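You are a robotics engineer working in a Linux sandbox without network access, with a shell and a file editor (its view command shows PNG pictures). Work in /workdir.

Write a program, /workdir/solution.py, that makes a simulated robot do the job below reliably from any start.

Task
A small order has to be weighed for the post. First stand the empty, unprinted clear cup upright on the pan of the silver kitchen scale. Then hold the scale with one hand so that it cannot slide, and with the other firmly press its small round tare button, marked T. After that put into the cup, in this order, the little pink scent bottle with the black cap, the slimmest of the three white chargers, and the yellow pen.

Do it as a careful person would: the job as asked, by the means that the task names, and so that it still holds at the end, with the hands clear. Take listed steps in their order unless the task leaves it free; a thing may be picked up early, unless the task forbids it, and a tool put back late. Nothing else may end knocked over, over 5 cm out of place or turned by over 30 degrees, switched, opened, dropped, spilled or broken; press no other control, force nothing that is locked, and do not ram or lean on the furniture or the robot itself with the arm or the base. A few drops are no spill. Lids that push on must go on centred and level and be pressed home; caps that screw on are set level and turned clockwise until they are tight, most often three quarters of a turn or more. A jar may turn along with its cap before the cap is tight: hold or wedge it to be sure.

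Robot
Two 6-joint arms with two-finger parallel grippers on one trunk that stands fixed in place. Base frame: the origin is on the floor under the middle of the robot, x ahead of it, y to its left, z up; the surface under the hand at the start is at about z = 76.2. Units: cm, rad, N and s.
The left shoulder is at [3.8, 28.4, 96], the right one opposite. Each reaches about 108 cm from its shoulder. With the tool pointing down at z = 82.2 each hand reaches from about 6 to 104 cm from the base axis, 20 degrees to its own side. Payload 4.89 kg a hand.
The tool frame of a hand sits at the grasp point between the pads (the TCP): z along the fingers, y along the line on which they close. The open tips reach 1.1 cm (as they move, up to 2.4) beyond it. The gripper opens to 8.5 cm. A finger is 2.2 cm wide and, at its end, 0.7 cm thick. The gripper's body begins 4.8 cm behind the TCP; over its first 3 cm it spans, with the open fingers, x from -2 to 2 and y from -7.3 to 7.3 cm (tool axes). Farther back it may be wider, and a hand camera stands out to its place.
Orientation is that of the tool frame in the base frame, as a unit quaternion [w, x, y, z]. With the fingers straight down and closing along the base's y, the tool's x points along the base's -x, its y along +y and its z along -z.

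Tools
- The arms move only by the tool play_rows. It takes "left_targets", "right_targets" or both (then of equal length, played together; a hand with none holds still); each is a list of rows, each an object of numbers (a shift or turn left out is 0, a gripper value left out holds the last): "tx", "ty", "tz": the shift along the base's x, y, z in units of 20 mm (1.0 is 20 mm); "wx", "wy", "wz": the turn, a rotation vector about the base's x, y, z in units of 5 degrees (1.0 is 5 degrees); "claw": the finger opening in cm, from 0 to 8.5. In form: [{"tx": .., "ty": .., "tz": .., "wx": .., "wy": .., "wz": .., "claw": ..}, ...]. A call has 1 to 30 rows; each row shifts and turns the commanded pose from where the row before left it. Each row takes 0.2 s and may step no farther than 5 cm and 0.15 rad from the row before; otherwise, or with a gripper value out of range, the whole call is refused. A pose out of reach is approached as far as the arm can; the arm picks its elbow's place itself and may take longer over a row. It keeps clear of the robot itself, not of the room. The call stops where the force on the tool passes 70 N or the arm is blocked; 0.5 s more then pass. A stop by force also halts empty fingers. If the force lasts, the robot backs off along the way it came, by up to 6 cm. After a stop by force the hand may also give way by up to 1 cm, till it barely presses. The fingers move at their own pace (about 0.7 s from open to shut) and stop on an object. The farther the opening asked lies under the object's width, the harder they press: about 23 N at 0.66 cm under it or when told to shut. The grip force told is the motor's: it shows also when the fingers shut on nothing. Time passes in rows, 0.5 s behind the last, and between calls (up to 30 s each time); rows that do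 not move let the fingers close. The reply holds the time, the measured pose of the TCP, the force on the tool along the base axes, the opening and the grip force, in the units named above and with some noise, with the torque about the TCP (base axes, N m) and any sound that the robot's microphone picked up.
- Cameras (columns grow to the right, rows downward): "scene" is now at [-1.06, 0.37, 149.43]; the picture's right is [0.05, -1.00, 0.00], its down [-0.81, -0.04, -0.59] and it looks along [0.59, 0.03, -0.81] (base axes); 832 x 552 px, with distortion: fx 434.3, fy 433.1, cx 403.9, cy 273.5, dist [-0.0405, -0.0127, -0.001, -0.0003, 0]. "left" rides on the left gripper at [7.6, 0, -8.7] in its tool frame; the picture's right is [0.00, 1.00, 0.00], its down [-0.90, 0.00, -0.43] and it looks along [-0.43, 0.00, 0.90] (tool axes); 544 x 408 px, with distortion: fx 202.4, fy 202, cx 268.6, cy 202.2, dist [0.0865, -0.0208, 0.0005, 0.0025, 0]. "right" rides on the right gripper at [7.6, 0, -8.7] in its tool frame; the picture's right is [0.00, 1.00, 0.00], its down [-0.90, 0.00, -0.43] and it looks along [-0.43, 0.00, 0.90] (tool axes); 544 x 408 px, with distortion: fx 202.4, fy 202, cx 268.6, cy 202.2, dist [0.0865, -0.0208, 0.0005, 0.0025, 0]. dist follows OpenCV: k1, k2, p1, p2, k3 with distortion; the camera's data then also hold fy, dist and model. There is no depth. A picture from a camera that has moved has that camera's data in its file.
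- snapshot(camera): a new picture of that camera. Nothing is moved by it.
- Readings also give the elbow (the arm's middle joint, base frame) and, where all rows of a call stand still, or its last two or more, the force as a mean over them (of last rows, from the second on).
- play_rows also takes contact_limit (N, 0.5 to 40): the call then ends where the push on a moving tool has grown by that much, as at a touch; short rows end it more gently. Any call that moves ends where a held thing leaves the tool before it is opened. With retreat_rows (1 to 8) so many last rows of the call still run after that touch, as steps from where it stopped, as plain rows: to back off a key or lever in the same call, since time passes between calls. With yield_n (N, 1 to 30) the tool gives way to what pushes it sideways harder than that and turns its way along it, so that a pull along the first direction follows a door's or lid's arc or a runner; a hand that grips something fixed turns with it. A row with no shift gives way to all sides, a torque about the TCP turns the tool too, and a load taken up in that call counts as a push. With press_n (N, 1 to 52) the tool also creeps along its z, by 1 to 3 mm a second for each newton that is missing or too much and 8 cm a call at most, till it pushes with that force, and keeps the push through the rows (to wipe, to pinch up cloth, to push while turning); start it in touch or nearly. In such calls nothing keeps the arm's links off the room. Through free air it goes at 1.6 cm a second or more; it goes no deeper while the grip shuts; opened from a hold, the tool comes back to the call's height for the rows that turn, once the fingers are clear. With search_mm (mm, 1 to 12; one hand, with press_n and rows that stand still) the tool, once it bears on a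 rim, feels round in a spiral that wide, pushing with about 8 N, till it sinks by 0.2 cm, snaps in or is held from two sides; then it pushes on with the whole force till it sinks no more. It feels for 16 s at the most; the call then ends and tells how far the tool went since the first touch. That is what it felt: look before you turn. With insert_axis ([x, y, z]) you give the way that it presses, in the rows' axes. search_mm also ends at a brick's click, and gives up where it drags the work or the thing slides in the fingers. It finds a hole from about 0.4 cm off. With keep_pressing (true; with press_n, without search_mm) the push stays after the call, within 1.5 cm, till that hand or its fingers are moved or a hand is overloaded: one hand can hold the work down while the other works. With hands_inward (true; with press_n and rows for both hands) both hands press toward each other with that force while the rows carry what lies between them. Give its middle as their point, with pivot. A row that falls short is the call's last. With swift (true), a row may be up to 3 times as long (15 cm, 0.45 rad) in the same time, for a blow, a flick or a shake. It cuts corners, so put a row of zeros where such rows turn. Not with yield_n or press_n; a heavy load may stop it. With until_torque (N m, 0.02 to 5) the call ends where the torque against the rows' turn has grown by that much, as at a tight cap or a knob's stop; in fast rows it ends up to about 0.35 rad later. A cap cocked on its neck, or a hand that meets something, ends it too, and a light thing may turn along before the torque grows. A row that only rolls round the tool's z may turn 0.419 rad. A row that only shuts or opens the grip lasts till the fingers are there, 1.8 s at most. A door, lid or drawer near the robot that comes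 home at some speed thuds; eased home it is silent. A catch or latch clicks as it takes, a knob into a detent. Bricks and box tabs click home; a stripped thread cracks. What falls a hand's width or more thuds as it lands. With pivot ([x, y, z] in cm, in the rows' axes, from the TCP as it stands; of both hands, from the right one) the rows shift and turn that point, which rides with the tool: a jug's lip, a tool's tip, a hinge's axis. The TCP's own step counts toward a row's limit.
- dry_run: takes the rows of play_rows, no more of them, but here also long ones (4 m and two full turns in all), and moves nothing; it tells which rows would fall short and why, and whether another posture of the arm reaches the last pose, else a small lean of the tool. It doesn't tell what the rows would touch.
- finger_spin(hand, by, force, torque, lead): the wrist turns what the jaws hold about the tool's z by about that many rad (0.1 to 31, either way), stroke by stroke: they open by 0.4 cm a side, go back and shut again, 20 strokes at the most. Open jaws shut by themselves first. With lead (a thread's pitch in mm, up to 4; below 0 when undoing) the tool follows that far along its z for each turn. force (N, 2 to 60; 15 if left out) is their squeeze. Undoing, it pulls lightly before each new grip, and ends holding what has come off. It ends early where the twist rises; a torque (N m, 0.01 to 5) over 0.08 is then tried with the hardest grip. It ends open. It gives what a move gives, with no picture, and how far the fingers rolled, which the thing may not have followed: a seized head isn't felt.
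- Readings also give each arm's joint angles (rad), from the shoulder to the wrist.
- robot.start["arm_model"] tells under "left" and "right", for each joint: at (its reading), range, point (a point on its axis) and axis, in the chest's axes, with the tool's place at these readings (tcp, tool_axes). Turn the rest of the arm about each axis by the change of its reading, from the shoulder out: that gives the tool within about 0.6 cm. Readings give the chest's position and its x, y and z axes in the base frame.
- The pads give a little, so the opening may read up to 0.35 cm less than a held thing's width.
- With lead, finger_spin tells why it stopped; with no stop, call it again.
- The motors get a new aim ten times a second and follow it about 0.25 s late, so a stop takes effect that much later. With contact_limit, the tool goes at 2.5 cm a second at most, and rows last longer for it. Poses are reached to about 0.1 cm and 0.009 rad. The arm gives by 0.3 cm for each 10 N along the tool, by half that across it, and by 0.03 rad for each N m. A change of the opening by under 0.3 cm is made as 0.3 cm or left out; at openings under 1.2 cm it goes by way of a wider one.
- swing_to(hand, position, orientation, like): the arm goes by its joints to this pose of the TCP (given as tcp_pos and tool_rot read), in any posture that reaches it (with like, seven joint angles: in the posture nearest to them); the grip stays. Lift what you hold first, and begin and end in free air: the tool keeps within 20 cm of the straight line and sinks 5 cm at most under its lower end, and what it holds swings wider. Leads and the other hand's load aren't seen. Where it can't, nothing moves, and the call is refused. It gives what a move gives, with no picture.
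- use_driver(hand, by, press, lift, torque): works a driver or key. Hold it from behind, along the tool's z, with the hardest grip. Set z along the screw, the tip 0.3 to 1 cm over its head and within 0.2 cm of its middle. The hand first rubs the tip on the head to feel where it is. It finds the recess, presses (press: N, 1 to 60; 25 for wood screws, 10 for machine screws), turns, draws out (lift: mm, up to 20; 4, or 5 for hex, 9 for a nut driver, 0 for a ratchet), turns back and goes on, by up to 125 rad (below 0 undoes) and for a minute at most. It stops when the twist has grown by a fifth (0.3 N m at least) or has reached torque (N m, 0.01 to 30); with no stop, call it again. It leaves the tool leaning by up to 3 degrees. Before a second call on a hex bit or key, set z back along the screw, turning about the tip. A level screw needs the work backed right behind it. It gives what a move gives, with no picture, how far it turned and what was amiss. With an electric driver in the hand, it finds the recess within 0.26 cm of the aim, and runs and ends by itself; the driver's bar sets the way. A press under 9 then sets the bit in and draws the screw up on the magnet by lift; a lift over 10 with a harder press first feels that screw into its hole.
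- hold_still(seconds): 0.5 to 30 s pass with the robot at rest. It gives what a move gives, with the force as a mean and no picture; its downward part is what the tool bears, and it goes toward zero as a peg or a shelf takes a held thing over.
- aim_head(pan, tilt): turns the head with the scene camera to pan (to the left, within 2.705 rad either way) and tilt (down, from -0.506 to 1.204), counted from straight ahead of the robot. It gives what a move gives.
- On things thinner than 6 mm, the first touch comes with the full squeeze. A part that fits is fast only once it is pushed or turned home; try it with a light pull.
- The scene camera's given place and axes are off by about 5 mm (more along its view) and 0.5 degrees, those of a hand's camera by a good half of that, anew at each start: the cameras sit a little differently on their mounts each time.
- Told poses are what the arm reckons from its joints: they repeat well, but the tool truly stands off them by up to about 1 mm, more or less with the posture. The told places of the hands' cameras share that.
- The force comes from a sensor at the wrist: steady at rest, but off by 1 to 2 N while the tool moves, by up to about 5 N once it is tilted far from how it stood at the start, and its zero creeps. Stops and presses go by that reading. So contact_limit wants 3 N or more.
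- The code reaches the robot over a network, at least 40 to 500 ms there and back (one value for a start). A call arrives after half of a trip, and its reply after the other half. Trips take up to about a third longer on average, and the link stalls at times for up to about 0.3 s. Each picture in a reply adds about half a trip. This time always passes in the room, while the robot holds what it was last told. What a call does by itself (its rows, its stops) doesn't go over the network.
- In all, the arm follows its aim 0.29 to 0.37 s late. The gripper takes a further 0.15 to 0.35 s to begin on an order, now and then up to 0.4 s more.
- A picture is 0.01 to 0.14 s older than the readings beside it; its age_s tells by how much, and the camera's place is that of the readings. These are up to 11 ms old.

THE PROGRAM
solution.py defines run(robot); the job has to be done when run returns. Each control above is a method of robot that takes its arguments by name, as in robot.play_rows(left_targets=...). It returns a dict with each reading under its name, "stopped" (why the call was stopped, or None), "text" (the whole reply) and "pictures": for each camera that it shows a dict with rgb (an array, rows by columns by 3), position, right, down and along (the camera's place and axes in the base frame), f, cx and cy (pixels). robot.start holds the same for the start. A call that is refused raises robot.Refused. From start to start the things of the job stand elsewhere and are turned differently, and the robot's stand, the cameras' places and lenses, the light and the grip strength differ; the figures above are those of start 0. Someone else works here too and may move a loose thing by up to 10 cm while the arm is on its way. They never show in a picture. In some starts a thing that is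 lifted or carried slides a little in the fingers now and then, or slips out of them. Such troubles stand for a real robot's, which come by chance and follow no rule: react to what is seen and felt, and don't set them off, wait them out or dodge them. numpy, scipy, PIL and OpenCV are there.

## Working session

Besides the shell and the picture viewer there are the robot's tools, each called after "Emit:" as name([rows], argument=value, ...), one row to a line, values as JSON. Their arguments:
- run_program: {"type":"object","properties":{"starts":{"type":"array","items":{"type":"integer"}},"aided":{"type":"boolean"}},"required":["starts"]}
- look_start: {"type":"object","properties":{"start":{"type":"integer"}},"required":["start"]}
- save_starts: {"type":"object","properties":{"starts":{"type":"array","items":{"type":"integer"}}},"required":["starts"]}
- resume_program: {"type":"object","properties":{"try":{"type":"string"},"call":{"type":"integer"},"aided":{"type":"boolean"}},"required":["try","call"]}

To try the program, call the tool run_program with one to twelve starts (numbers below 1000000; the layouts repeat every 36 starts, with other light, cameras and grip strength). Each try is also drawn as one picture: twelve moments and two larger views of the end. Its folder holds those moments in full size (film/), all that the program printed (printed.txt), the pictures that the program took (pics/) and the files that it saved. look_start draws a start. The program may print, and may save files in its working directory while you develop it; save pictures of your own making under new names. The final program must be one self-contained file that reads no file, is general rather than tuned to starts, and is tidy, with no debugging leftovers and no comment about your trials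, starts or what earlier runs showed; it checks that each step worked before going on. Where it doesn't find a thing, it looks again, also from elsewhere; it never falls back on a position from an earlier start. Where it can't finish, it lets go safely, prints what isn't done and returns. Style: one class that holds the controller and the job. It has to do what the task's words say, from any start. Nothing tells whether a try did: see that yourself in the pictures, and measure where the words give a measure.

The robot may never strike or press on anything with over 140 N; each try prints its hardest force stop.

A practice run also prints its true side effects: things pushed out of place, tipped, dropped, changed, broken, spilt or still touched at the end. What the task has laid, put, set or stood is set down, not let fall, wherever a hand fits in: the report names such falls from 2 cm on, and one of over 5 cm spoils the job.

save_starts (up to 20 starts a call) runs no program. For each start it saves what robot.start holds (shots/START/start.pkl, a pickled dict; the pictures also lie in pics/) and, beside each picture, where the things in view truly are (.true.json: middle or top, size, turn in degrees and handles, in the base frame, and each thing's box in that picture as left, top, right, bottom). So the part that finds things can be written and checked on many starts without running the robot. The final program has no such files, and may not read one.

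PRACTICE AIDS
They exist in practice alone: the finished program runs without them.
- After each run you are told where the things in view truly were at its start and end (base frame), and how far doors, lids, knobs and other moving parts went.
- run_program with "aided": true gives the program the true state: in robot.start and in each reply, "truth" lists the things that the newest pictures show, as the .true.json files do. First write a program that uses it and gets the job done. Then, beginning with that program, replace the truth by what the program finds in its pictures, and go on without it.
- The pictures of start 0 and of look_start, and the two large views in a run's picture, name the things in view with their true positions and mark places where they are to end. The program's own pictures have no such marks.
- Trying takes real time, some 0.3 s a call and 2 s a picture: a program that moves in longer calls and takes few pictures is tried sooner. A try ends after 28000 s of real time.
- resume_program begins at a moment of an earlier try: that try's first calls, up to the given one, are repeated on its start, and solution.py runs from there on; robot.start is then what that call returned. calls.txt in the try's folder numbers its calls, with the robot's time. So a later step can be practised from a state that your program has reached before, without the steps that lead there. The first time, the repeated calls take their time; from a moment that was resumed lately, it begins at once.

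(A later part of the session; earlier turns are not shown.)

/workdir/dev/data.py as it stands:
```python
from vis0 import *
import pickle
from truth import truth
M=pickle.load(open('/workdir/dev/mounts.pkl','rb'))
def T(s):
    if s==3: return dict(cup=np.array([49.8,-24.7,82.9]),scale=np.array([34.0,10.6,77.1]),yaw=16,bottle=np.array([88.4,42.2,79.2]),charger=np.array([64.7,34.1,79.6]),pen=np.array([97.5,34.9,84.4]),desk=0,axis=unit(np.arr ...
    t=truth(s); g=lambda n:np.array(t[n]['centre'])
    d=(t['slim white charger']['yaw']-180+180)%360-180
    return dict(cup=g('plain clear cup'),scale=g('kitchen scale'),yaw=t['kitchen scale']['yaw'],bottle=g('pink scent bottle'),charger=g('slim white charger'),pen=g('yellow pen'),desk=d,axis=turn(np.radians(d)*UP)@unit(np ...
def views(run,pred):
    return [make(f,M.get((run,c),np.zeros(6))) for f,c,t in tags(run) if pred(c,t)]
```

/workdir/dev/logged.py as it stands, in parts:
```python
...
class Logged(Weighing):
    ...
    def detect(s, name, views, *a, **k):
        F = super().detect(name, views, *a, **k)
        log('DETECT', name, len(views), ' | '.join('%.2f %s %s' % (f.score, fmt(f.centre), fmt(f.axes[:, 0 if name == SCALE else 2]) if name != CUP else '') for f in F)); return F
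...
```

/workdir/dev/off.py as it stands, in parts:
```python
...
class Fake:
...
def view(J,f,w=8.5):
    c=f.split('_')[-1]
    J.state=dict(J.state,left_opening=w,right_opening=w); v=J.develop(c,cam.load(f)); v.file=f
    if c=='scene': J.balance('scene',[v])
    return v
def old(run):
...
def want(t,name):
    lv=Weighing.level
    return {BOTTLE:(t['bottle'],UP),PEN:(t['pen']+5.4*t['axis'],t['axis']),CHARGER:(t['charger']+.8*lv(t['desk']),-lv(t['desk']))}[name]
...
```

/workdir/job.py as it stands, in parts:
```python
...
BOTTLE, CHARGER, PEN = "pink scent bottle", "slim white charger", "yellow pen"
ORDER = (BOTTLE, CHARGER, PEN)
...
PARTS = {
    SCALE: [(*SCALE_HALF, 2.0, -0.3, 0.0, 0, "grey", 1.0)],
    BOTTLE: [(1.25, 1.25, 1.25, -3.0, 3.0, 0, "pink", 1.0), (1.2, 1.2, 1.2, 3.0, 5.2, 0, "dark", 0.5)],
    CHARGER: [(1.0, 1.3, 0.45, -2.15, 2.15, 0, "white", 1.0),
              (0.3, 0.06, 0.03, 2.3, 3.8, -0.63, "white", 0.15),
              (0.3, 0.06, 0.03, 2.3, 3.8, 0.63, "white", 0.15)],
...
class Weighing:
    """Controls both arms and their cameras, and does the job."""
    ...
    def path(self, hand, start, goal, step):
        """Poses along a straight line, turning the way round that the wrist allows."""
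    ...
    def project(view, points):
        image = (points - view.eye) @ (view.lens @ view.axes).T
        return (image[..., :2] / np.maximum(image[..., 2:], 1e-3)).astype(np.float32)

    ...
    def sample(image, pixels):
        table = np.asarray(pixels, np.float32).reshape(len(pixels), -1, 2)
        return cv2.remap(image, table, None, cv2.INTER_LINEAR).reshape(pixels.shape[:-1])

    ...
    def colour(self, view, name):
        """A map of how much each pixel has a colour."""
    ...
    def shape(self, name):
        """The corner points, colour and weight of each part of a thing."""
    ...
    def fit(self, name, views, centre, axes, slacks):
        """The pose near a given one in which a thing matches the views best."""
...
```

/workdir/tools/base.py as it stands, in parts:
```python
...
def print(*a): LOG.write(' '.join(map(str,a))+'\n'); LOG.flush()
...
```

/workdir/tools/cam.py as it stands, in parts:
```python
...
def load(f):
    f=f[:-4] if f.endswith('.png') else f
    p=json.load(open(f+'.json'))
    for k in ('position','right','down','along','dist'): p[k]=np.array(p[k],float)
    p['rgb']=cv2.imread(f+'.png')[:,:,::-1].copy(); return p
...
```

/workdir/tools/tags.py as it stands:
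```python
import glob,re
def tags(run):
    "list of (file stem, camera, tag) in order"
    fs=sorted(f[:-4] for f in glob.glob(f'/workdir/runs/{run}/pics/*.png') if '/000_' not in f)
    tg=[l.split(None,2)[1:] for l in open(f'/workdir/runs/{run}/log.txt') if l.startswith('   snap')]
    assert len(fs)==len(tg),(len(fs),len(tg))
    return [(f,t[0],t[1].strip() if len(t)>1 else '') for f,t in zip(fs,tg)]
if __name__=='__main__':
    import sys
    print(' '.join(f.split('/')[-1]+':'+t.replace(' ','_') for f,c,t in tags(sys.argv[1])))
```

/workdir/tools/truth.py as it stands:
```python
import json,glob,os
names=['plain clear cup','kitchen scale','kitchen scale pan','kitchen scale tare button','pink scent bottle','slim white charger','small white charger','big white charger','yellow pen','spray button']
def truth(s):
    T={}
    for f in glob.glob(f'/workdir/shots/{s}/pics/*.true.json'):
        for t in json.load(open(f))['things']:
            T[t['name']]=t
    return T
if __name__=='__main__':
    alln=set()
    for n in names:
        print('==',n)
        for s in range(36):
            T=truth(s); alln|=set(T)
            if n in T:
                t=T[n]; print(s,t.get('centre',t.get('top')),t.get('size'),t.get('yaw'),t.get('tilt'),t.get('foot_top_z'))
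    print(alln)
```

```bash
cd /workdir; cut -c1-230 runs/012_start0/log.txt | grep -v "snap.*look_round" | sed -n '1,260p' | grep -v "^go.*e0\.[01]. F.*[0-9] $"
```

```text
STEP look the table over
   snap left logged/survey 0
   snap left logged/survey 1
   snap left logged/survey 2
   snap left logged/survey 3
   snap left logged/survey 4
   snap left logged/survey 5
mount left [-0.44 -0.11 0.26 0.14 -0.31 -0.26]
   snap right logged/survey 6
   snap right logged/survey 7
   snap right logged/survey 8
      TRUTH brown crisp bag [86.2 -5.5 82.9] -> [86.2 -5.5 78.4] -82.0 0
   snap right logged/survey 9
      TRUTH brown crisp bag [86.2 -5.5 78.4] -> [86.2 -5.5 82.9] -74.0 0
      TRUTH brown crisp bag [86.2 -5.5 82.9] -> [86.2 -5.5 78.4] -82.0 0
   snap right logged/survey 10
   snap right logged/survey 11
mount right [-0.15 0.25 -0.12 -0.06 0.22 0.22]
STEP stand the cup on the scale
   snap scene logged/stand_cup/overview 12
   snap scene logged/stand_cup/seek/places/overview 13
DETECT scale 1 0.98 [29.47 -10.39 78.0] [-0.99 0.16 0.0] | 0.60 [33.18 33.91 78.0] [-1.0 0.01 -0.0] | 0.54 [65.5 22.86 78.0] [-0.0 1.0 0.0]
DETECT scale 3 0.79 [29.62 -10.26 78.0] [-0.99 0.16 0.0] | 0.79 [29.61 -10.27 78.0] [-0.99 0.16 0.0] | 0.30 [16.3 -18.65 78.0] [0.59 0.81 0.0]
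   snap scene logged/stand_cup/seek/places/overview 17
DETECT clear cup 1 0.66 [41.89 -31.23 89.55]  | 0.33 [69.46 16.61 89.55]  | 0.33 [88.14 -77.8 89.55] 
DETECT clear cup 3 0.84 [41.75 -31.13 89.72]  | 0.14 [50.41 -20.23 89.45]  | 0.13 [31.48 -33.25 89.5] 
   snap right logged/stand_cup 21
TRACK clear cup 0.02 0.77 [41.74 -31.15 89.72]
   snap right logged/stand_cup 22
TRACK clear cup 0.08 0.66 [41.82 -31.16 89.72]
grip right 0 0.28 17.6 [0.0, -0.9, 0.4]
   snap right logged/stand_cup 23
DETECT scale 1 0.78 [29.68 -10.35 78.0] [-0.99 0.16 0.0] | 0.34 [25.51 -14.85 78.0] [-0.16 0.99 0.0] | 0.33 [24.3 -9.28 78.0] [-0.4 0.92 0.0]
TRACK scale 0.15 0.78 [29.68 -10.35 78.0]
go r [30.66 -16.86 89.65] [-0.02 0.11 -0.99] e1.64 F [-0.4 -1.0 0.6] w 0.28 t 81.0 touch
grip right 2.88 2.88 0.1 [-0.3, -1.0, -0.4]
DETECT scale 3 0.72 [29.68 -10.23 78.0] [-0.99 0.16 0.0] | 0.51 [30.4 -5.73 78.0] [-0.99 0.16 0.0] | 0.42 [11.97 15.07 78.0] [1.0 -0.01 0.0]
DETECT clear cup 3 0.43 [29.43 -11.95 91.59]  | 0.09 [29.84 -7.32 91.52]  | 0.09 [24.09 -4.32 91.12] 
STEP tare the scale
   snap right logged/tare/press 27
DETECT scale 1 0.85 [29.49 -10.25 78.0] [-0.99 0.16 0.0] | 0.33 [26.21 -4.46 78.0] [-0.52 -0.85 -0.0] | 0.26 [36.2 -11.41 78.0] [-0.98 0.19 0.0]
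TRACK scale 0.19 0.85 [29.49 -10.25 78.0]
go r [37.19 -2.65 79.6] [-0.42 -0.0 -0.91] e1.00 F [0.4 -0.8 0.6] w 0.0 t 105.3 touch
   snap left logged/tare/press 28
DETECT scale 1 0.76 [29.57 -10.38 78.0] [-0.99 0.17 0.0] | 0.32 [25.1 -9.26 78.0] [-0.64 0.77 0.0] | 0.28 [18.47 -8.98 78.0] [-0.84 -0.54 -0.0]
TRACK scale 0.27 0.76 [29.57 -10.38 78.0]
go l [25.66 -0.81 79.9] [0.21 -0.37 -0.91] e0.83 F [0.2 0.6 2.0] w 0.0 t 117.7 touch
go l [25.63 -0.83 86.62] [0.21 -0.37 -0.91] e0.83 F [-1.2 0.5 -0.5] w 0.0 t 121.8 
go r [37.23 -2.71 86.59] [-0.42 -0.0 -0.91] e0.38 F [0.6 0.0 -0.9] w 0.0 t 129.3 
DETECT scale 3 0.72 [29.69 -10.22 78.0] [-0.99 0.16 0.0] | 0.50 [30.42 -5.6 78.0] [-0.99 0.16 0.0] | 0.43 [11.95 13.37 78.0] [1.0 -0.01 0.0]
DETECT clear cup 3 0.44 [29.48 -11.97 91.54]  | 0.09 [24.15 -9.22 91.3]  | 0.08 [29.8 -7.28 91.19] 
DISPLAY max 0.15 width 2.15 diff 
STEP put the pink scent bottle into the cup
   snap scene logged/add/pick/overview 32
      TRUTH plain clear cup [41.7 -31.1 82.9] -> [29.3 -12.0 84.7] 120.0 0
DETECT pink scent bottle 12 0.71 [83.49 37.28 79.17] [-0.02 -0.03 1.0] | 0.71 [83.47 37.28 79.17] [-0.02 -0.03 1.0] | 0.36 [63.3 26.6 78.71] [-0.07 -0.01 1.0] | 0.33 [63.74 27.57 80.02] [-0.13 -0.84 -0.52] | 0.32 [60.01 26.86 79.8
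DETECT pink scent bottle 3 0.80 [83.65 37.27 78.9] [-0.04 -0.02 1.0] | 0.80 [83.61 37.27 78.98] [-0.04 -0.02 1.0] | 0.80 [83.62 37.26 78.96] [-0.03 -0.02 1.0]
RELEASE pink scent bottle [0.6 -1.03 -1.71] z [0.25 -0.43 -0.87] spot [0.75 -1.3] fall 2.86
GRASP pink scent bottle 0.8 [83.65 37.27 78.9] [-0.04 -0.02 1.0] -> [83.23 38.05 84.23] z [0.17 -0.54 -0.83] y [0.97 0.25 0.04] w 2.5 cost 0.52
   snap left logged/add/pick 36
HOVER 0.67 [83.46 37.27 79.11]
grip left 0 2.57 23.1 [-1.4, 2.4, 0.5]
RELEASE pink scent bottle [0.58 -1.07 -1.6] z [0.25 -0.43 -0.87] spot [0.75 -1.3] fall 3.21
   snap left logged/add/put_in_cup 37
TRACK clear cup 0.24 0.68 [29.25 -11.88 91.54]
grip left 3.37 3.44 0.0 [-1.1, 2.2, 1.9]
DETECT scale 3 0.71 [29.68 -10.23 78.0] [-0.99 0.15 0.0] | 0.46 [11.84 -2.96 78.0] [-1.0 0.01 -0.0] | 0.42 [11.94 14.83 78.0] [1.0 -0.0 0.0]
DETECT clear cup 3 0.45 [29.42 -11.96 91.56]  | 0.09 [27.24 -15.78 91.29]  | 0.09 [28.04 -7.98 91.37] 
DISPLAY max 0.15 width 4.05 diff 0.67
DETECT pink scent bottle 3 0.55 [29.99 -13.37 81.54] [-0.02 0.02 1.0] | 0.19 [20.4 -7.61 79.66] [-0.19 -0.12 0.97] | 0.19 [20.44 -3.21 79.8] [-0.4 -0.26 0.88]
STEP put the slim white charger into the cup
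   snap scene logged/add/pick/overview 41
      TRUTH pink scent bottle [83.4 37.2 79.2] -> [29.8 -13.4 81.4] -76.0 0
DETECT slim white charger 15 0.78 [60.51 29.19 79.5] [-1.0 -0.02 0.05] | 0.71 [93.34 66.85 82.27] [0.09 -0.99 -0.08] | 0.70 [93.74 67.22 81.88] [0.07 -0.99 -0.08] | 0.70 [92.44 64.27 83.24] [-0.19 0.98 0.0] | 0.58 [89.54 77.4 77.0
DETECT slim white charger 3 0.85 [60.44 29.11 79.59] [-1.0 0.01 -0.0] | 0.74 [60.51 29.11 79.61] [0.19 0.06 0.98] | 0.69 [59.41 19.58 80.52] [0.14 0.99 -0.1]
RELEASE slim white charger [-0.75 1.3 1.9] z [-0.0 -0.0 -1.0] spot [-0.75 1.3] fall 12.25
GRASP slim white charger 0.84 [60.51 29.13 79.41] [-1.0 0.0 0.0] -> [59.71 29.13 80.7] z [0.0 0.0 -1.0] y [-1.0 0.0 0.0] w 6.0 cost 2.54
   snap left logged/add/pick 48
HOVER 0.82 [60.5 29.14 79.46]
grip left 0 6.01 22.7 [-0.7, 1.5, 0.9]
RELEASE slim white charger [-0.79 1.3 1.95] z [-0.0 -0.0 -1.0] spot [-0.75 1.3] fall 12.31
   snap left logged/add/put_in_cup 49
TRACK clear cup 0.2 0.57 [29.27 -11.84 91.56]
grip left 6.81 6.79 0.0 [-0.9, 0.6, 0.8]
DETECT scale 3 0.72 [29.67 -10.21 78.0] [-0.99 0.16 0.0] | 0.46 [11.86 -2.31 78.0] [-1.0 0.01 -0.0] | 0.43 [11.94 13.26 78.0] [1.0 -0.0 0.0]
DETECT clear cup 3 0.44 [29.47 -11.7 91.47]  | 0.10 [26.98 -15.47 89.64]  | 0.09 [23.79 -5.02 89.69] 
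DISPLAY max 0.17 width 4.05 diff 0.32
DETECT slim white charger 3 0.51 [23.79 -0.51 77.18] [-0.37 -0.93 0.01] | 0.46 [25.02 0.73 76.61] [0.99 0.14 -0.04] | 0.43 [18.58 4.18 76.23] [0.01 1.0 0.02]
STEP put the yellow pen into the cup
   snap scene logged/add/pick/overview 53
      TRUTH pink scent bottle [29.8 -13.4 81.4] -> [30.1 -13.7 81.4] -83.0 0
      TRUTH slim white charger [59.7 29.1 79.6] -> [29.2 -11.3 79.4] 34.0 0
DETECT yellow pen 18 0.56 [87.89 -12.26 84.11] [-0.67 0.1 0.74] | 0.56 [90.7 -4.19 84.21] [-0.72 0.28 0.63] | 0.56 [86.31 -8.62 85.29] [0.29 0.86 -0.43] | 0.54 [89.56 -0.21 84.27] [-0.64 -0.28 0.72] | 0.54 [89.55 0.85 83.83] [-0.6
      TRUTH brown crisp bag [86.2 -5.5 78.4] -> [86.2 -5.5 82.9] -74.0 0
      TRUTH brown crisp bag [86.2 -5.5 82.9] -> [86.2 -5.5 78.4] -82.0 0
      TRUTH brown crisp bag [86.2 -5.5 78.4] -> [86.2 -5.5 82.9] -74.0 0
      TRUTH brown crisp bag [86.2 -5.5 82.9] -> [86.2 -5.5 78.4] -82.0 0
      TRUTH brown crisp bag [86.2 -5.5 78.4] -> [86.2 -5.5 82.9] -74.0 0
      TRUTH brown crisp bag [86.2 -5.5 82.9] -> [86.2 -5.5 78.4] -82.0 0
DETECT yellow pen 3 0.64 [89.74 -0.65 84.21] [-0.63 -0.42 0.65] | 0.64 [89.12 0.1 84.52] [-0.62 -0.43 0.66] | 0.64 [89.53 -3.44 85.34] [0.11 -0.98 0.15]
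      TRUTH brown crisp bag [86.2 -5.5 78.4] -> [86.2 -5.5 82.9] -74.0 0
      TRUTH brown crisp bag [86.2 -5.5 82.9] -> [86.2 -5.5 78.4] -82.0 0
      TRUTH brown crisp bag [86.2 -5.5 78.4] -> [86.2 -5.5 82.9] -74.0 0
      TRUTH brown crisp bag [86.2 -5.5 82.9] -> [86.2 -5.5 78.4] -82.0 0
      TRUTH brown crisp bag [86.2 -5.5 78.4] -> [86.2 -5.5 82.9] -74.0 0
      TRUTH brown crisp bag [86.2 -5.5 82.9] -> [86.2 -5.5 78.4] -82.0 0
DETECT yellow pen 3 0.74 [77.18 3.75 81.76] [0.15 -0.68 0.72] | 0.74 [77.17 3.69 81.81] [0.15 -0.68 0.72] | 0.52 [91.02 -12.74 82.34] [-0.23 -0.37 0.9]
go r [79.45 0.06 105.0] [0.08 0.39 -0.92] e0.20 F [0.7 -1.8 -0.7] w 8.53 t 334.9 
      TRUTH brown crisp bag [86.2 -5.5 78.4] -> [86.2 -5.5 82.9] -74.0 0
      TRUTH brown crisp bag [86.2 -5.5 82.9] -> [86.2 -5.5 78.4] -82.0 0
      TRUTH brown crisp bag [86.2 -5.5 78.4] -> [86.2 -5.5 82.9] -74.0 0
      TRUTH brown crisp bag [86.2 -5.5 82.9] -> [86.2 -5.5 78.4] -82.0 0
      TRUTH brown crisp bag [86.2 -5.5 78.4] -> [86.2 -5.5 82.9] -74.0 0
      TRUTH brown crisp bag [86.2 -5.5 82.9] -> [86.2 -5.5 78.4] -82.0 0
RELEASE yellow pen [1.82 1.05 1.83] z [-0.0 -0.0 -1.0] spot [1.82 1.05] fall 0.0
GRASP yellow pen 0.53 [77.68 3.32 82.21] [-0.14 -0.63 0.76] -> [77.45 2.29 83.45] z [0.14 0.63 -0.76] y [0.63 0.54 0.56] w 1.1 cost 0.34
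go r [75.77 -5.3 105.0] [0.14 0.63 -0.76] e0.24 F [0.6 -0.8 -0.5] w 2.94 t 349.6 
   snap right logged/add/pick 63
      TRUTH brown crisp bag [86.2 -5.5 78.4] -> [86.2 -5.5 82.9] -74.0 0
      TRUTH brown crisp bag [86.2 -5.5 82.9] -> [86.2 -5.5 78.4] -82.0 0
HOVER 0.22 [77.7 3.36 82.16]
TROUBLE RuntimeError('the yellow pen has moved')
STEP put the yellow pen into the cup
   snap scene logged/add/pick/overview 64
go r [71.64 -4.05 105.0] [0.34 0.21 -0.91] e0.25 F [-0.8 -1.0 -0.3] w 8.53 t 367.6 
      TRUTH brown crisp bag [86.2 -5.5 78.4] -> [86.2 -5.5 82.9] -74.0 0
      TRUTH brown crisp bag [86.2 -5.5 82.9] -> [86.2 -5.5 78.4] -82.0 0
      TRUTH brown crisp bag [86.2 -5.5 78.4] -> [86.2 -5.5 82.9] -74.0 0
DETECT yellow pen 3 0.68 [89.16 -2.33 85.35] [-0.45 -0.71 0.53] | 0.67 [88.43 2.35 84.49] [-0.69 -0.37 0.62] | 0.66 [91.02 2.52 82.43] [-0.7 -0.36 0.62]
      TRUTH brown crisp bag [86.2 -5.5 82.9] -> [86.2 -5.5 78.4] -82.0 0
      TRUTH brown crisp bag [86.2 -5.5 78.4] -> [86.2 -5.5 82.9] -74.0 0
      TRUTH brown crisp bag [86.2 -5.5 82.9] -> [86.2 -5.5 78.4] -82.0 0
      TRUTH brown crisp bag [86.2 -5.5 78.4] -> [86.2 -5.5 82.9] -74.0 0
      TRUTH brown crisp bag [86.2 -5.5 82.9] -> [86.2 -5.5 78.4] -82.0 0
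RELEASE yellow pen [-1.25 -0.72 1.73] z [0.22 0.13 -0.97] spot [-1.82 -1.05] fall 0.0
GRASP yellow pen 0.51 [89.28 -1.36 85.02] [-0.3 -0.8 0.52] -> [89.13 -2.41 86.26] z [0.1 0.65 -0.75] y [0.78 -0.52 -0.35] w 1.1 cost 4.26
go r [89.13 -2.41 105.0] [0.1 -0.15 -0.98] e5.62 F [-0.8 -0.4 -1.1] w 3.01 t 388.9 
TROUBLE RuntimeError('the right hand did not get where it was sent')
STEP put the yellow pen into the cup
   snap scene logged/add/pick/overview 71
```

```bash
cd /workdir; cut -c1-200 runs/012_start17/log.txt | sed -n '/STEP tare/,$p' | head -50
```

```text
STEP tare the scale
go r [83.64 -15.09 105.0] [0.07 -0.41 -0.91] e0.11 F [-0.7 0.5 -0.6] w 0.0 t 105.2 
go r [83.64 -15.09 88.6] [0.07 -0.41 -0.91] e0.07 F [-0.6 1.5 -0.7] w 0.0 t 107.2 
   snap right logged/tare/press 27
DETECT scale 1 0.59 [73.33 -18.18 78.0] [-0.78 0.62 0.0] | 0.48 [69.6 -22.77 78.0] [-0.77 0.63 0.0] | 0.30 [64.58 -22.32 78.0] [-0.3 0.95 0.0]
TRACK scale 0.25 0.59 [73.34 -18.17 78.0]
go r [83.66 -15.18 82.1] [0.07 -0.41 -0.91] e0.05 F [0.1 0.6 -0.8] w 0.0 t 109.3 
go r [83.66 -15.18 79.6] [0.07 -0.41 -0.91] e0.98 F [-0.3 0.6 0.4] w 0.0 t 111.4 touch
go l [74.5 -7.9 105.0] [0.13 -0.32 -0.94] e10.78 F [0.5 -0.5 0.0] w 0.0 t 117.8 stopped in row 17 (left hand): the arm was blocked (arm near the other arm); the commanded pose is now the measured one
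TROUBLE RuntimeError('the left hand did not get where it was sent')
go r [83.66 -15.18 105.0] [0.07 -0.41 -0.91] e0.71 F [0.3 0.8 -1.1] w 0.0 t 121.2 
STEP tare the scale
go l [34.0 50.0 112.0] [0.0 -0.0 -1.0] e0.09 F [-0.1 -1.0 0.0] w 8.51 t 125.2 
go r [83.65 -15.2 105.0] [0.07 -0.41 -0.91] e0.04 F [-0.1 0.8 -2.0] w 0.0 t 126.2 
go r [70.79 -17.97 105.0] [0.33 0.13 -0.94] e0.06 F [0.3 1.2 -0.3] w 8.48 t 130.0 
   snap right logged/tare/inspect/look_round 28
      TRUTH new flat bag [27.8 56.3 78.6] -> [27.7 56.7 80.0] None None
      TRUTH new flat bag [27.7 56.7 80.0] -> [28.0 56.3 79.4] None None
      TRUTH new flat bag [28.0 56.3 79.4] -> [27.5 57.1 79.1] None None
      TRUTH new flat bag [27.5 57.1 79.1] -> [27.8 56.3 78.6] None None
go r [68.46 -12.44 105.0] [0.32 0.13 -0.94] e0.05 F [-0.4 1.3 -1.1] w 8.48 t 131.5 
   snap right logged/tare/inspect/look_round 29
      TRUTH new flat bag [27.8 56.3 78.6] -> [27.7 56.7 80.0] None None
      TRUTH new flat bag [27.7 56.7 80.0] -> [28.0 56.3 79.4] None None
      TRUTH new flat bag [28.0 56.3 79.4] -> [27.5 57.1 79.1] None None
      TRUTH new flat bag [27.5 57.1 79.1] -> [27.8 56.3 78.6] None None
go r [65.01 -17.15 105.0] [0.32 0.14 -0.94] e0.06 F [0.3 0.9 0.0] w 8.48 t 132.9 
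   snap right logged/tare/inspect/look_round 30
      TRUTH new flat bag [27.8 56.3 78.6] -> [27.7 56.7 80.0] None None
      TRUTH new flat bag [27.7 56.7 80.0] -> [28.0 56.3 79.4] None None
      TRUTH new flat bag [28.0 56.3 79.4] -> [27.5 57.1 79.1] None None
      TRUTH new flat bag [27.5 57.1 79.1] -> [27.8 56.3 78.6] None None
DETECT scale 3 0.88 [73.29 -18.0 78.0] [-0.78 0.63 0.0] | 0.51 [69.1 -23.04 78.0] [-0.77 0.64 0.0] | 0.51 [100.71 -9.87 78.0] [0.7 0.71 0.0]
DETECT clear cup 3 0.63 [71.97 -19.45 91.41]  | 0.15 [67.9 -17.72 91.07]  | 0.14 [79.97 -15.13 91.32] 
TROUBLE RuntimeError('the hands cannot reach the scale together')
STEP tare the scale
go r [70.8 -17.87 105.0] [0.32 0.13 -0.94] e0.04 F [-0.3 1.1 -0.4] w 8.48 t 137.2 
   snap right logged/tare/inspect/look_round 31
      TRUTH new flat bag [27.8 56.3 78.6] -> [27.7 56.7 80.0] None None
      TRUTH new flat bag [27.7 56.7 80.0] -> [28.0 56.3 79.4] None None
      TRUTH new flat bag [28.0 56.3 79.4] -> [27.5 57.1 79.1] None None
      TRUTH new flat bag [27.5 57.1 79.1] -> [27.8 56.3 78.6] None None
go r [68.46 -12.35 105.0] [0.32 0.14 -0.94] e0.09 F [0.2 0.8 -0.2] w 8.48 t 138.6 
   snap right logged/tare/inspect/look_round 32
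      TRUTH new flat bag [27.8 56.3 78.6] -> [27.7 56.7 80.0] None None
      TRUTH new flat bag [27.7 56.7 80.0] -> [28.0 56.3 79.4] None None
      TRUTH new flat bag [28.0 56.3 79.4] -> [27.5 57.1 79.1] None None
      TRUTH new flat bag [27.5 57.1 79.1] -> [27.8 56.3 78.6] None None
go r [65.02 -17.06 105.0] [0.32 0.13 -0.94] e0.05 F [0.2 1.1 -0.4] w 8.48 t 140.1 
   snap right logged/tare/inspect/look_round 33
```

```bash
cd /workdir; python - <<'E'
import pickle
s=pickle.load(open('shots/0/start.pkl','rb'))
for h in ('left','right'):
    m=s['arm_model'][h]
    for j in (m['joints'] if 'joints' in m else m): print(h,j)
E
grep -n -B4 -A3 "e5.62" runs/012_start0/log.txt | cut -c1-200; grep "tare plan" runs/011_*/log.txt; grep -n "e[1-9][0-9]*\.[0-9]* F" runs/012_start0/log.txt | cut -c1-200; tail -1 runs/012_start0/log.txt; sed -n '1,5p;60,75p' runs/012_start0/calls.txt | cut -c1-200
```

```text
left at
left range
left point
left axis
left slides
left tcp
left tool_axes
right at
right range
right point
right axis
right slides
right tcp
right tool_axes
294-      TRUTH brown crisp bag [86.2 -5.5 82.9] -> [86.2 -5.5 78.4] -82.0 0
295-RELEASE yellow pen [-1.25 -0.72 1.73] z [0.22 0.13 -0.97] spot [-1.82 -1.05] fall 0.0
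296-GRASP yellow pen 0.51 [89.28 -1.36 85.02] [-0.3 -0.8 0.52] -> [89.13 -2.41 86.26] z [0.1 0.65 -0.75] y [0.78 -0.52 -0.35] w 1.1 cost 4.26
297-go r [81.93 -5.76 105.0] [0.43 0.21 -0.88] e0.03 F [0.7 -1.6 -1.3] w 8.53 t 386.5 
298:go r [89.13 -2.41 105.0] [0.1 -0.15 -0.98] e5.62 F [-0.8 -0.4 -1.1] w 3.01 t 388.9 
299-TROUBLE RuntimeError('the right hand did not get where it was sent')
300-STEP put the yellow pen into the cup
301-go r [34.0 -50.0 112.0] [0.0 0.0 -1.0] e0.09 F [-0.3 -0.7 -0.5] w 8.53 t 393.5 
runs/011_start0/log.txt:tare plan right 8.04 4.63 4.28 [-0.42, 0.0, -0.91] [0.21, -0.37, -0.91]
runs/011_start1/log.txt:tare plan right 8.03 4.18 4.69 [-0.4, 0.14, -0.91] [0.07, -0.42, -0.91]
runs/011_start17/log.txt:tare plan right 6.96 2.43 4.46 [-0.2, 0.17, -0.97] [0.21, -0.37, -0.91]
runs/011_start2/log.txt:tare plan right 8.05 5.04 4.68 [-0.07, 0.42, -0.91] [-0.32, -0.27, -0.91]
runs/011_start3/log.txt:tare plan right 8.05 5.04 4.43 [0.21, 0.37, -0.91] [-0.42, 0.0, -0.91]
runs/011_start4/log.txt:tare plan left 8.06 5.2 4.71 [-0.32, -0.27, -0.91] [0.4, -0.14, -0.91]
runs/011_start6/log.txt:tare plan right 8.06 5.18 4.74 [-0.4, -0.14, -0.91] [0.32, -0.27, -0.91]
runs/011_start8/log.txt:tare plan right 8.06 5.08 4.71 [0.07, 0.42, -0.91] [-0.4, -0.14, -0.91]
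71:go r [30.66 -16.86 89.65] [-0.02 0.11 -0.99] e1.64 F [-0.4 -1.0 0.6] w 0.28 t 81.0 touch
90:go r [37.19 -2.65 79.6] [-0.42 -0.0 -0.91] e1.00 F [0.4 -0.8 0.6] w 0.0 t 105.3 touch
298:go r [89.13 -2.41 105.0] [0.1 -0.15 -0.98] e5.62 F [-0.8 -0.4 -1.1] w 3.01 t 388.9 
431:go r [89.27 -0.45 105.0] [0.08 -0.08 -0.99] e6.46 F [0.3 0.4 0.0] w 3.04 t 512.2 
END t 559.7 cpu 121.12
1 2.6 s play_rows
2 4.0 s play_rows
3 4.2 s snapshot
4 6.8 s play_rows
5 6.9 s snapshot
60 88.6 s play_rows
61 88.8 s snapshot
62 90.1 s play_rows
63 90.3 s snapshot
64 91.6 s play_rows
65 91.8 s snapshot
66 99.1 s play_rows
67 101.3 s play_rows
68 101.4 s snapshot
69 103.4 s play_rows
70 105.3 s play_rows
71 107.8 s play_rows
72 111.4 s play_rows
73 113.5 s play_rows
74 113.6 s snapshot
75 115.5 s play_rows
```

View /workdir/runs/012_start0/film.png

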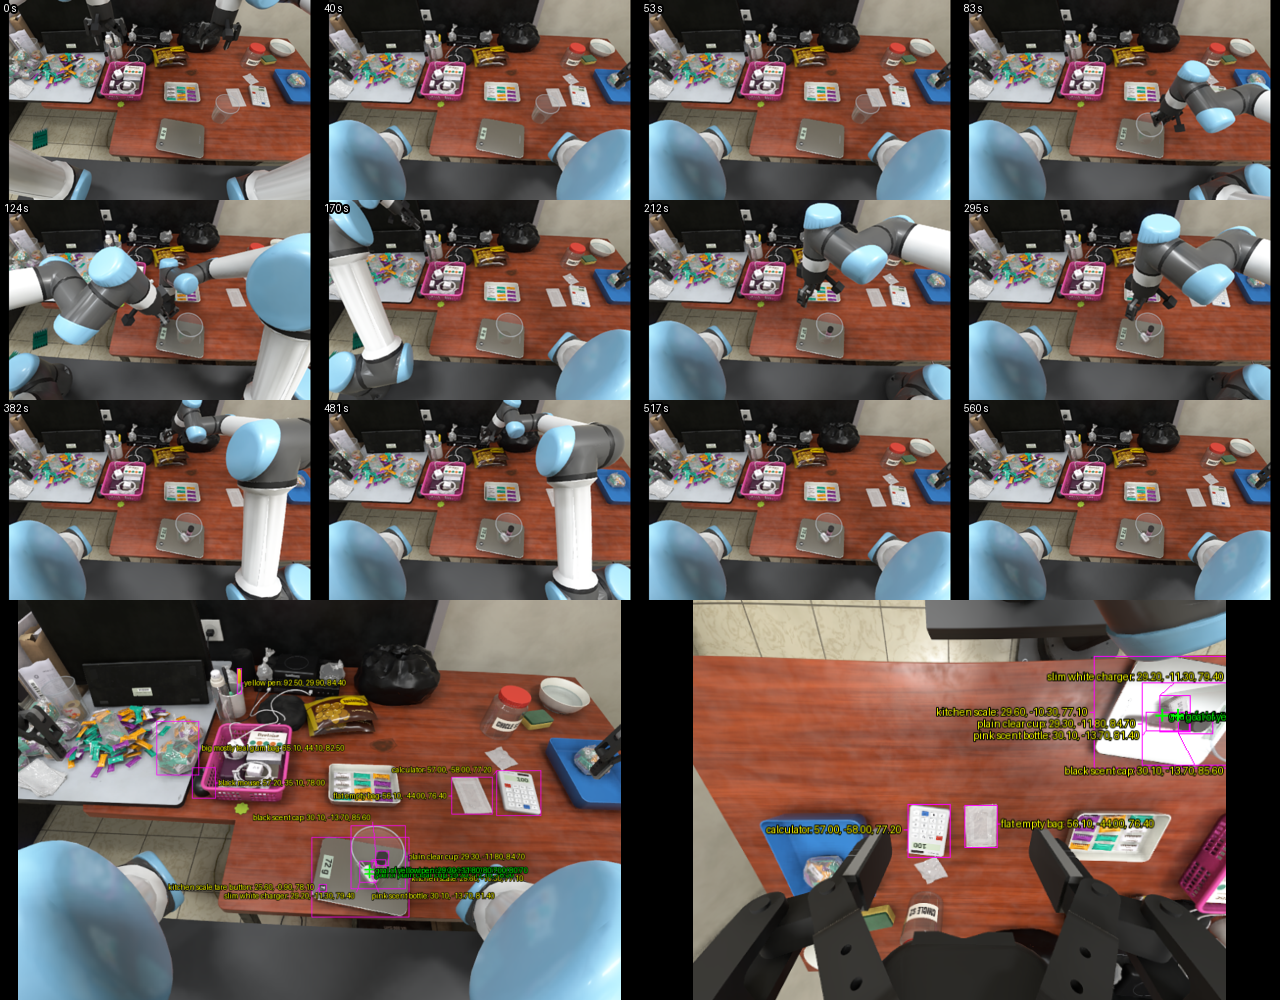

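```bash
cd /workdir; cat >> dev/off.py <<'E'
def new(run):
    "job with the calibration of a logged run; J.v(n) gives snapshot n"
    s=int(run.split('start')[1]); J=Weighing(Fake(s)); D=pickle.load(open(f'/workdir/runs/{run}/snaps.pkl','rb'))
    J.mount.update(D['mount']); J.gain.update(D['gain']); J.snaps=D['snaps']; J.inks=D['inks']
    fs=sorted(f[:-4] for f in glob.glob(f'/workdir/runs/{run}/pics/*.png') if '/000_' not in f); assert len(fs)==len(J.snaps)
    J.files=fs; J.v=lambda n:view(J,fs[n],J.snaps[n]['w'] or 0)
    J.idx=lambda *words:[n for n,p in enumerate(J.snaps) if all(w in p['tag']+' '+p['camera'] for w in words)]
    def at(n): J.known={k:Record(centre=c,axes=a,score=1) for k,(c,a) in J.snaps[n]['known'].items()}
    J.at=at
    try: J.t=T(s%36)
    except Exception: J.t=None
    return J
def overlay(J,name,v,f,h=40,k=4):
    u=J.project(v,f.centre[None])[0]; x0,y0=int(u[0])-h,int(u[1])-h
    im=np.clip((v.rgb*J.gain[v.camera]/5.5),0,1)**.7*255
    im=cv2.copyMakeBorder(im.astype(np.uint8)[...,::-1],400,400,400,400,0)[y0+400:y0+400+2*h,x0+400:x0+400+2*h]
    if im.shape[:2]!=(2*h,2*h): return np.zeros((2*h*k,2*h*k,3),np.uint8)
    im=cv2.resize(im,None,fx=k,fy=k,interpolation=cv2.INTER_CUBIC)
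    for pts,*_ in J.shape(name):
        p=(J.project(v,pts@f.axes.T+f.centre)-[x0,y0]+.5)*k
        cv2.polylines(im,[cv2.convexHull(p.astype(np.int32))],True,(0,255,0))
    cv2.putText(im,'%.2f'%f.score,(4,16),0,.55,(0,255,255),2); return im
E
cat > /tmp/b.py <<'E'
import sys; sys.path.insert(0,'/workdir/dev')
from off import *
s=pickle.load(open('/workdir/shots/0/start.pkl','rb')); print(np.array(s['arm_model']['left']['range']).tolist())
J=new('012_start0'); print([(n,p['tag'].split('/',2)[-1]) for n,p in enumerate(J.snaps)][30:66])
rows=[]
V=[J.v(n) for n in (33,34,35)]; F=J.detect(PEN,V,want(J.t,PEN)[0]); r=[overlay(J,PEN,V[i],F[0],k=3) for i in (0,2)]
for a,c in ((54,(89,-1)),(57,(78,3)),(65,(89,-2))):
    V=[J.v(n) for n in (a,a+1,a+2)]; F=J.detect(PEN,V,np.array(c)); r.append(overlay(J,PEN,V[0],F[0],k=3))
rows.append(np.hstack(r))
r=[]
for run in ('011_start1','011_start3','011_start17','011_start6'):
    K=old(run); V=K.get(PEN)[:3]; F=K.detect(PEN,V,want(K.t,PEN)[0]); r.append(overlay(K,PEN,V[2],F[0],k=3))
K=old('011_start1'); V=K.get('lifted')[-1]; im=cv2.resize(V.rgb[120:400,130:410,::-1],(240,240)); r.append(im)
rows.append(np.hstack(r))
V=[J.v(n) for n in (42,43,44)]; F=J.detect(CHARGER,V,want(J.t,CHARGER)[0]); r=[overlay(J,CHARGER,V[0],f,h=30) for f in F]
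V=[J.v(n) for n in range(12)]; F=J.detect(CHARGER,V); r+=[overlay(J,CHARGER,V[2],f,h=30) for f in F[:2]]
rows.append(np.hstack(r))
cv2.imwrite('/workdir/view/a.png',np.vstack(rows))
E
python /tmp/b.py
```

```text
[[-2.96706, 2.96706], [-1.65806, 1.95477], [0.0, 0.0], [0.03491, 2.86234], [-1.15192, 4.76475], [-2.96706, 2.96706], [-3.05433, 3.05433]]
[(30, 'inspect/look_round'), (31, 'inspect/look_round'), (32, 'pick/overview'), (33, 'pick/seek/look_round'), (34, 'pick/seek/look_round'), (35, 'pick/seek/look_round'), (36, 'pick'), (37, 'put_in_cup'), (38, 'has_arrived/inspect/look_round'), (39, 'has_arrived/inspect/look_round'), (40, 'has_arrived/inspect/look_round'), (41, 'pick/overview'), (42, 'pick/seek/look_round'), (43, 'pick/seek/look_round'), (44, 'pick/seek/look_round'), (45, 'pick/look_round'), (46, 'pick/look_round'), (47, 'pick/look_round'), (48, 'pick'), (49, 'put_in_cup'), (50, 'has_arrived/inspect/look_round'), (51, 'has_arrived/inspect/look_round'), (52, 'has_arrived/inspect/look_round'), (53, 'pick/overview'), (54, 'pick/seek/look_round'), (55, 'pick/seek/look_round'), (56, 'pick/seek/look_round'), (57, 'pick/seek/look_round'), (58, 'pick/seek/look_round'), (59, 'pick/seek/look_round'), (60, 'pick/look_round'), (61, 'pick/look_round'), (62, 'pick/look_round'), (63, 'pick'), (64, 'pick/overview'), (65, 'pick/seek/look_round')]
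```

View /workdir/view/a.png

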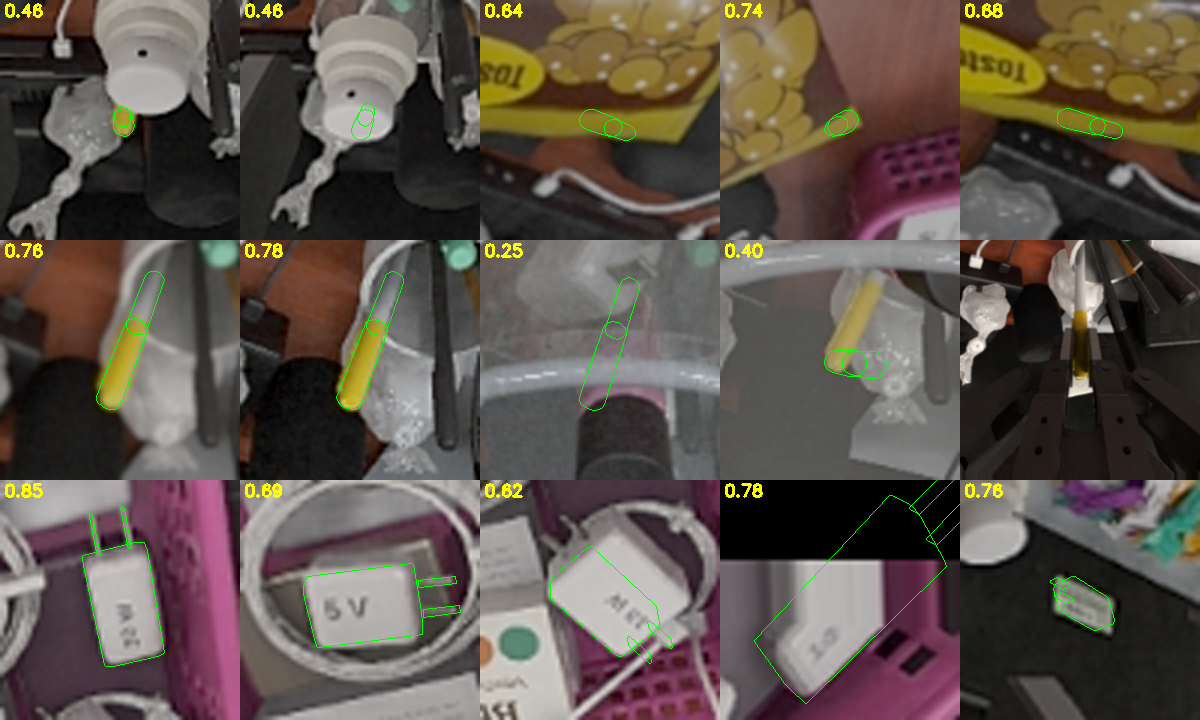

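```bash
cd /workdir; python - <<'E'
import sys; sys.path.insert(0,'tools')
from truth import truth
t=truth(0)
for n in t:
    if 'charger' in n or 'pen' in n or 'cup' in n: print(n,t[n])
E
cat > /tmp/b.py <<'E'
import sys; sys.path.insert(0,'/workdir/dev')
from off import *
from multiprocessing import Pool
def cores(J,name,V,f):
    out=[]
    for w,d,c,b,t,sh,col,wt in PARTS[name]:
        P=np.linspace((0,sh,b+.15*(t-b)),(0,sh,t-.15*(t-b)),8)@f.axes.T+f.centre
        out.append(np.mean([J.sample(J.colour(v,col),J.project(v,P)).mean() for v in V]))
    return np.array(out)
def thick(J,V,f):
    o=PARTS[CHARGER][0]; PARTS[CHARGER][0]=(1.3,1.4,.45,-2.1,2.1,0,'white',1.0); s=J.fit(CHARGER,V,f.centre,f.axes,(.2,0)).score; PARTS[CHARGER][0]=o; return s
def one(run):
    cv2.setNumThreads(1); out=[]
    if run[:3]=='011': J=old(run); sets=[(n,J.get(n)[:3],want(J.t,n)[0]) for n in ORDER]
    else:
        J=new(run); sets=[(n,[J.v(a+i) for i in range(3)],np.array(c)) for n,a,c in ((PEN,54,(89,-1)),(PEN,57,(78,3)),(PEN,65,(89,-2)),(CHARGER,42,(60,29)),(CHARGER,50,(30,-10)))]
    for name,V,c in sets:
        F=J.detect(name,V,c); G=[f for i,f in enumerate(F) if all(np.linalg.norm(f.centre-g.centre)>1 for g in F[:i])]
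        out.append(run[9:]+' '+name[-6:]+' '+' | '.join('%.2f %s %s'%(f.score,cores(J,name,V,f),'thick %.2f'%thick(J,V,f) if name==CHARGER else '') for f in G))
    return '\n'.join(out)
with Pool(2) as p: print('\n'.join(p.map(one,RUNS[:5]+['012_start0'])))
E
OMP_NUM_THREADS=1 python /tmp/b.py
```

```text
plain clear cup {'name': 'plain clear cup', 'centre': [41.7, -31.1, 82.9], 'size': [10.5, 10.5, 13.4], 'yaw': 120.0, 'tilt': 0, 'foot_top_z': [76.2, 89.6], 'box': [-11, 64, 9, 106]}
slim white charger {'name': 'slim white charger', 'centre': [59.7, 29.1, 79.6], 'size': [6.0, 2.6, 2.0], 'yaw': 180.0, 'tilt': 0, 'foot_top_z': [78.6, 80.6], 'box': [300, 168, 314, 195]}
yellow pen {'name': 'yellow pen', 'centre': [92.5, 29.9, 84.4], 'size': [1.1, 1.1, 15.5], 'yaw': -91.0, 'tilt': 13, 'foot_top_z': [76.7, 92.1], 'box': [300, 297, 307, 338]}
small white charger {'name': 'small white charger', 'centre': [59.3, 20.4, 80.5], 'size': [5.8, 3.4, 2.6], 'yaw': 80.0, 'tilt': 0, 'foot_top_z': [79.2, 81.8], 'box': [253, 171, 282, 191]}
big white charger {'name': 'big white charger', 'centre': [66.5, 25.8, 81.2], 'size': [6.6, 4.4, 3.0], 'yaw': -149.0, 'tilt': 0, 'foot_top_z': [79.7, 82.8], 'box': [280, 199, 307, 228]}
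0 bottle 0.84 [0.78 0.92] 
0 harger 0.85 [0.82 0.53 0.6 ] thick 0.80 | 0.61 [0.87 0.64 0.86] thick 0.60 | 0.61 [0.82 0.43 0.47] thick 0.66
0 ow pen 0.79 [1.   0.65] 
1 bottle 0.84 [0.88 0.84] 
1 harger 0.81 [0.85 0.48 0.59] thick 0.80 | 0.69 [0.85 0.93 0.91] thick 0.72 | 0.59 [0.86 0.47 0.48] thick 0.65
1 ow pen 0.76 [1.   0.72] 
2 bottle 0.85 [0.9  0.87] 
2 harger 0.83 [0.83 0.49 0.5 ] thick 0.81 | 0.61 [0.89 0.47 0.48] thick 0.66 | 0.59 [0.94 0.72 0.88] thick 0.59
2 ow pen 0.78 [1.   0.78] 
3 bottle 0.86 [0.81 0.86] 
3 harger 0.85 [0.86 0.58 0.48] thick 0.80 | 0.61 [0.81 0.46 0.49] thick 0.66 | 0.50 [0.92 0.79 0.53] thick 0.55
3 ow pen 0.78 [1.   0.67] 
4 bottle 0.82 [0.78 0.95] 
4 harger 0.84 [0.78 0.52 0.51] thick 0.80 | 0.60 [0.87 0.63 0.83] thick 0.59
4 ow pen 0.80 [0.99 0.6 ] 
0 ow pen 0.64 [1.   0.02]  | 0.64 [1. 0.]  | 0.63 [1.   0.01] 
0 ow pen 0.74 [0.88 0.22] 
0 ow pen 0.68 [1. 0.]  | 0.67 [1. 0.]  | 0.65 [1. 0.] 
0 harger 0.85 [0.85 0.52 0.5 ] thick 0.81 | 0.69 [0.84 0.44 0.5 ] thick 0.71
0 harger 0.51 [0.87 0.88 0.87] thick 0.46 | 0.45 [0.87 0.87 0.84] thick 0.42 | 0.41 [0.85 0.87 0.84] thick 0.36
```

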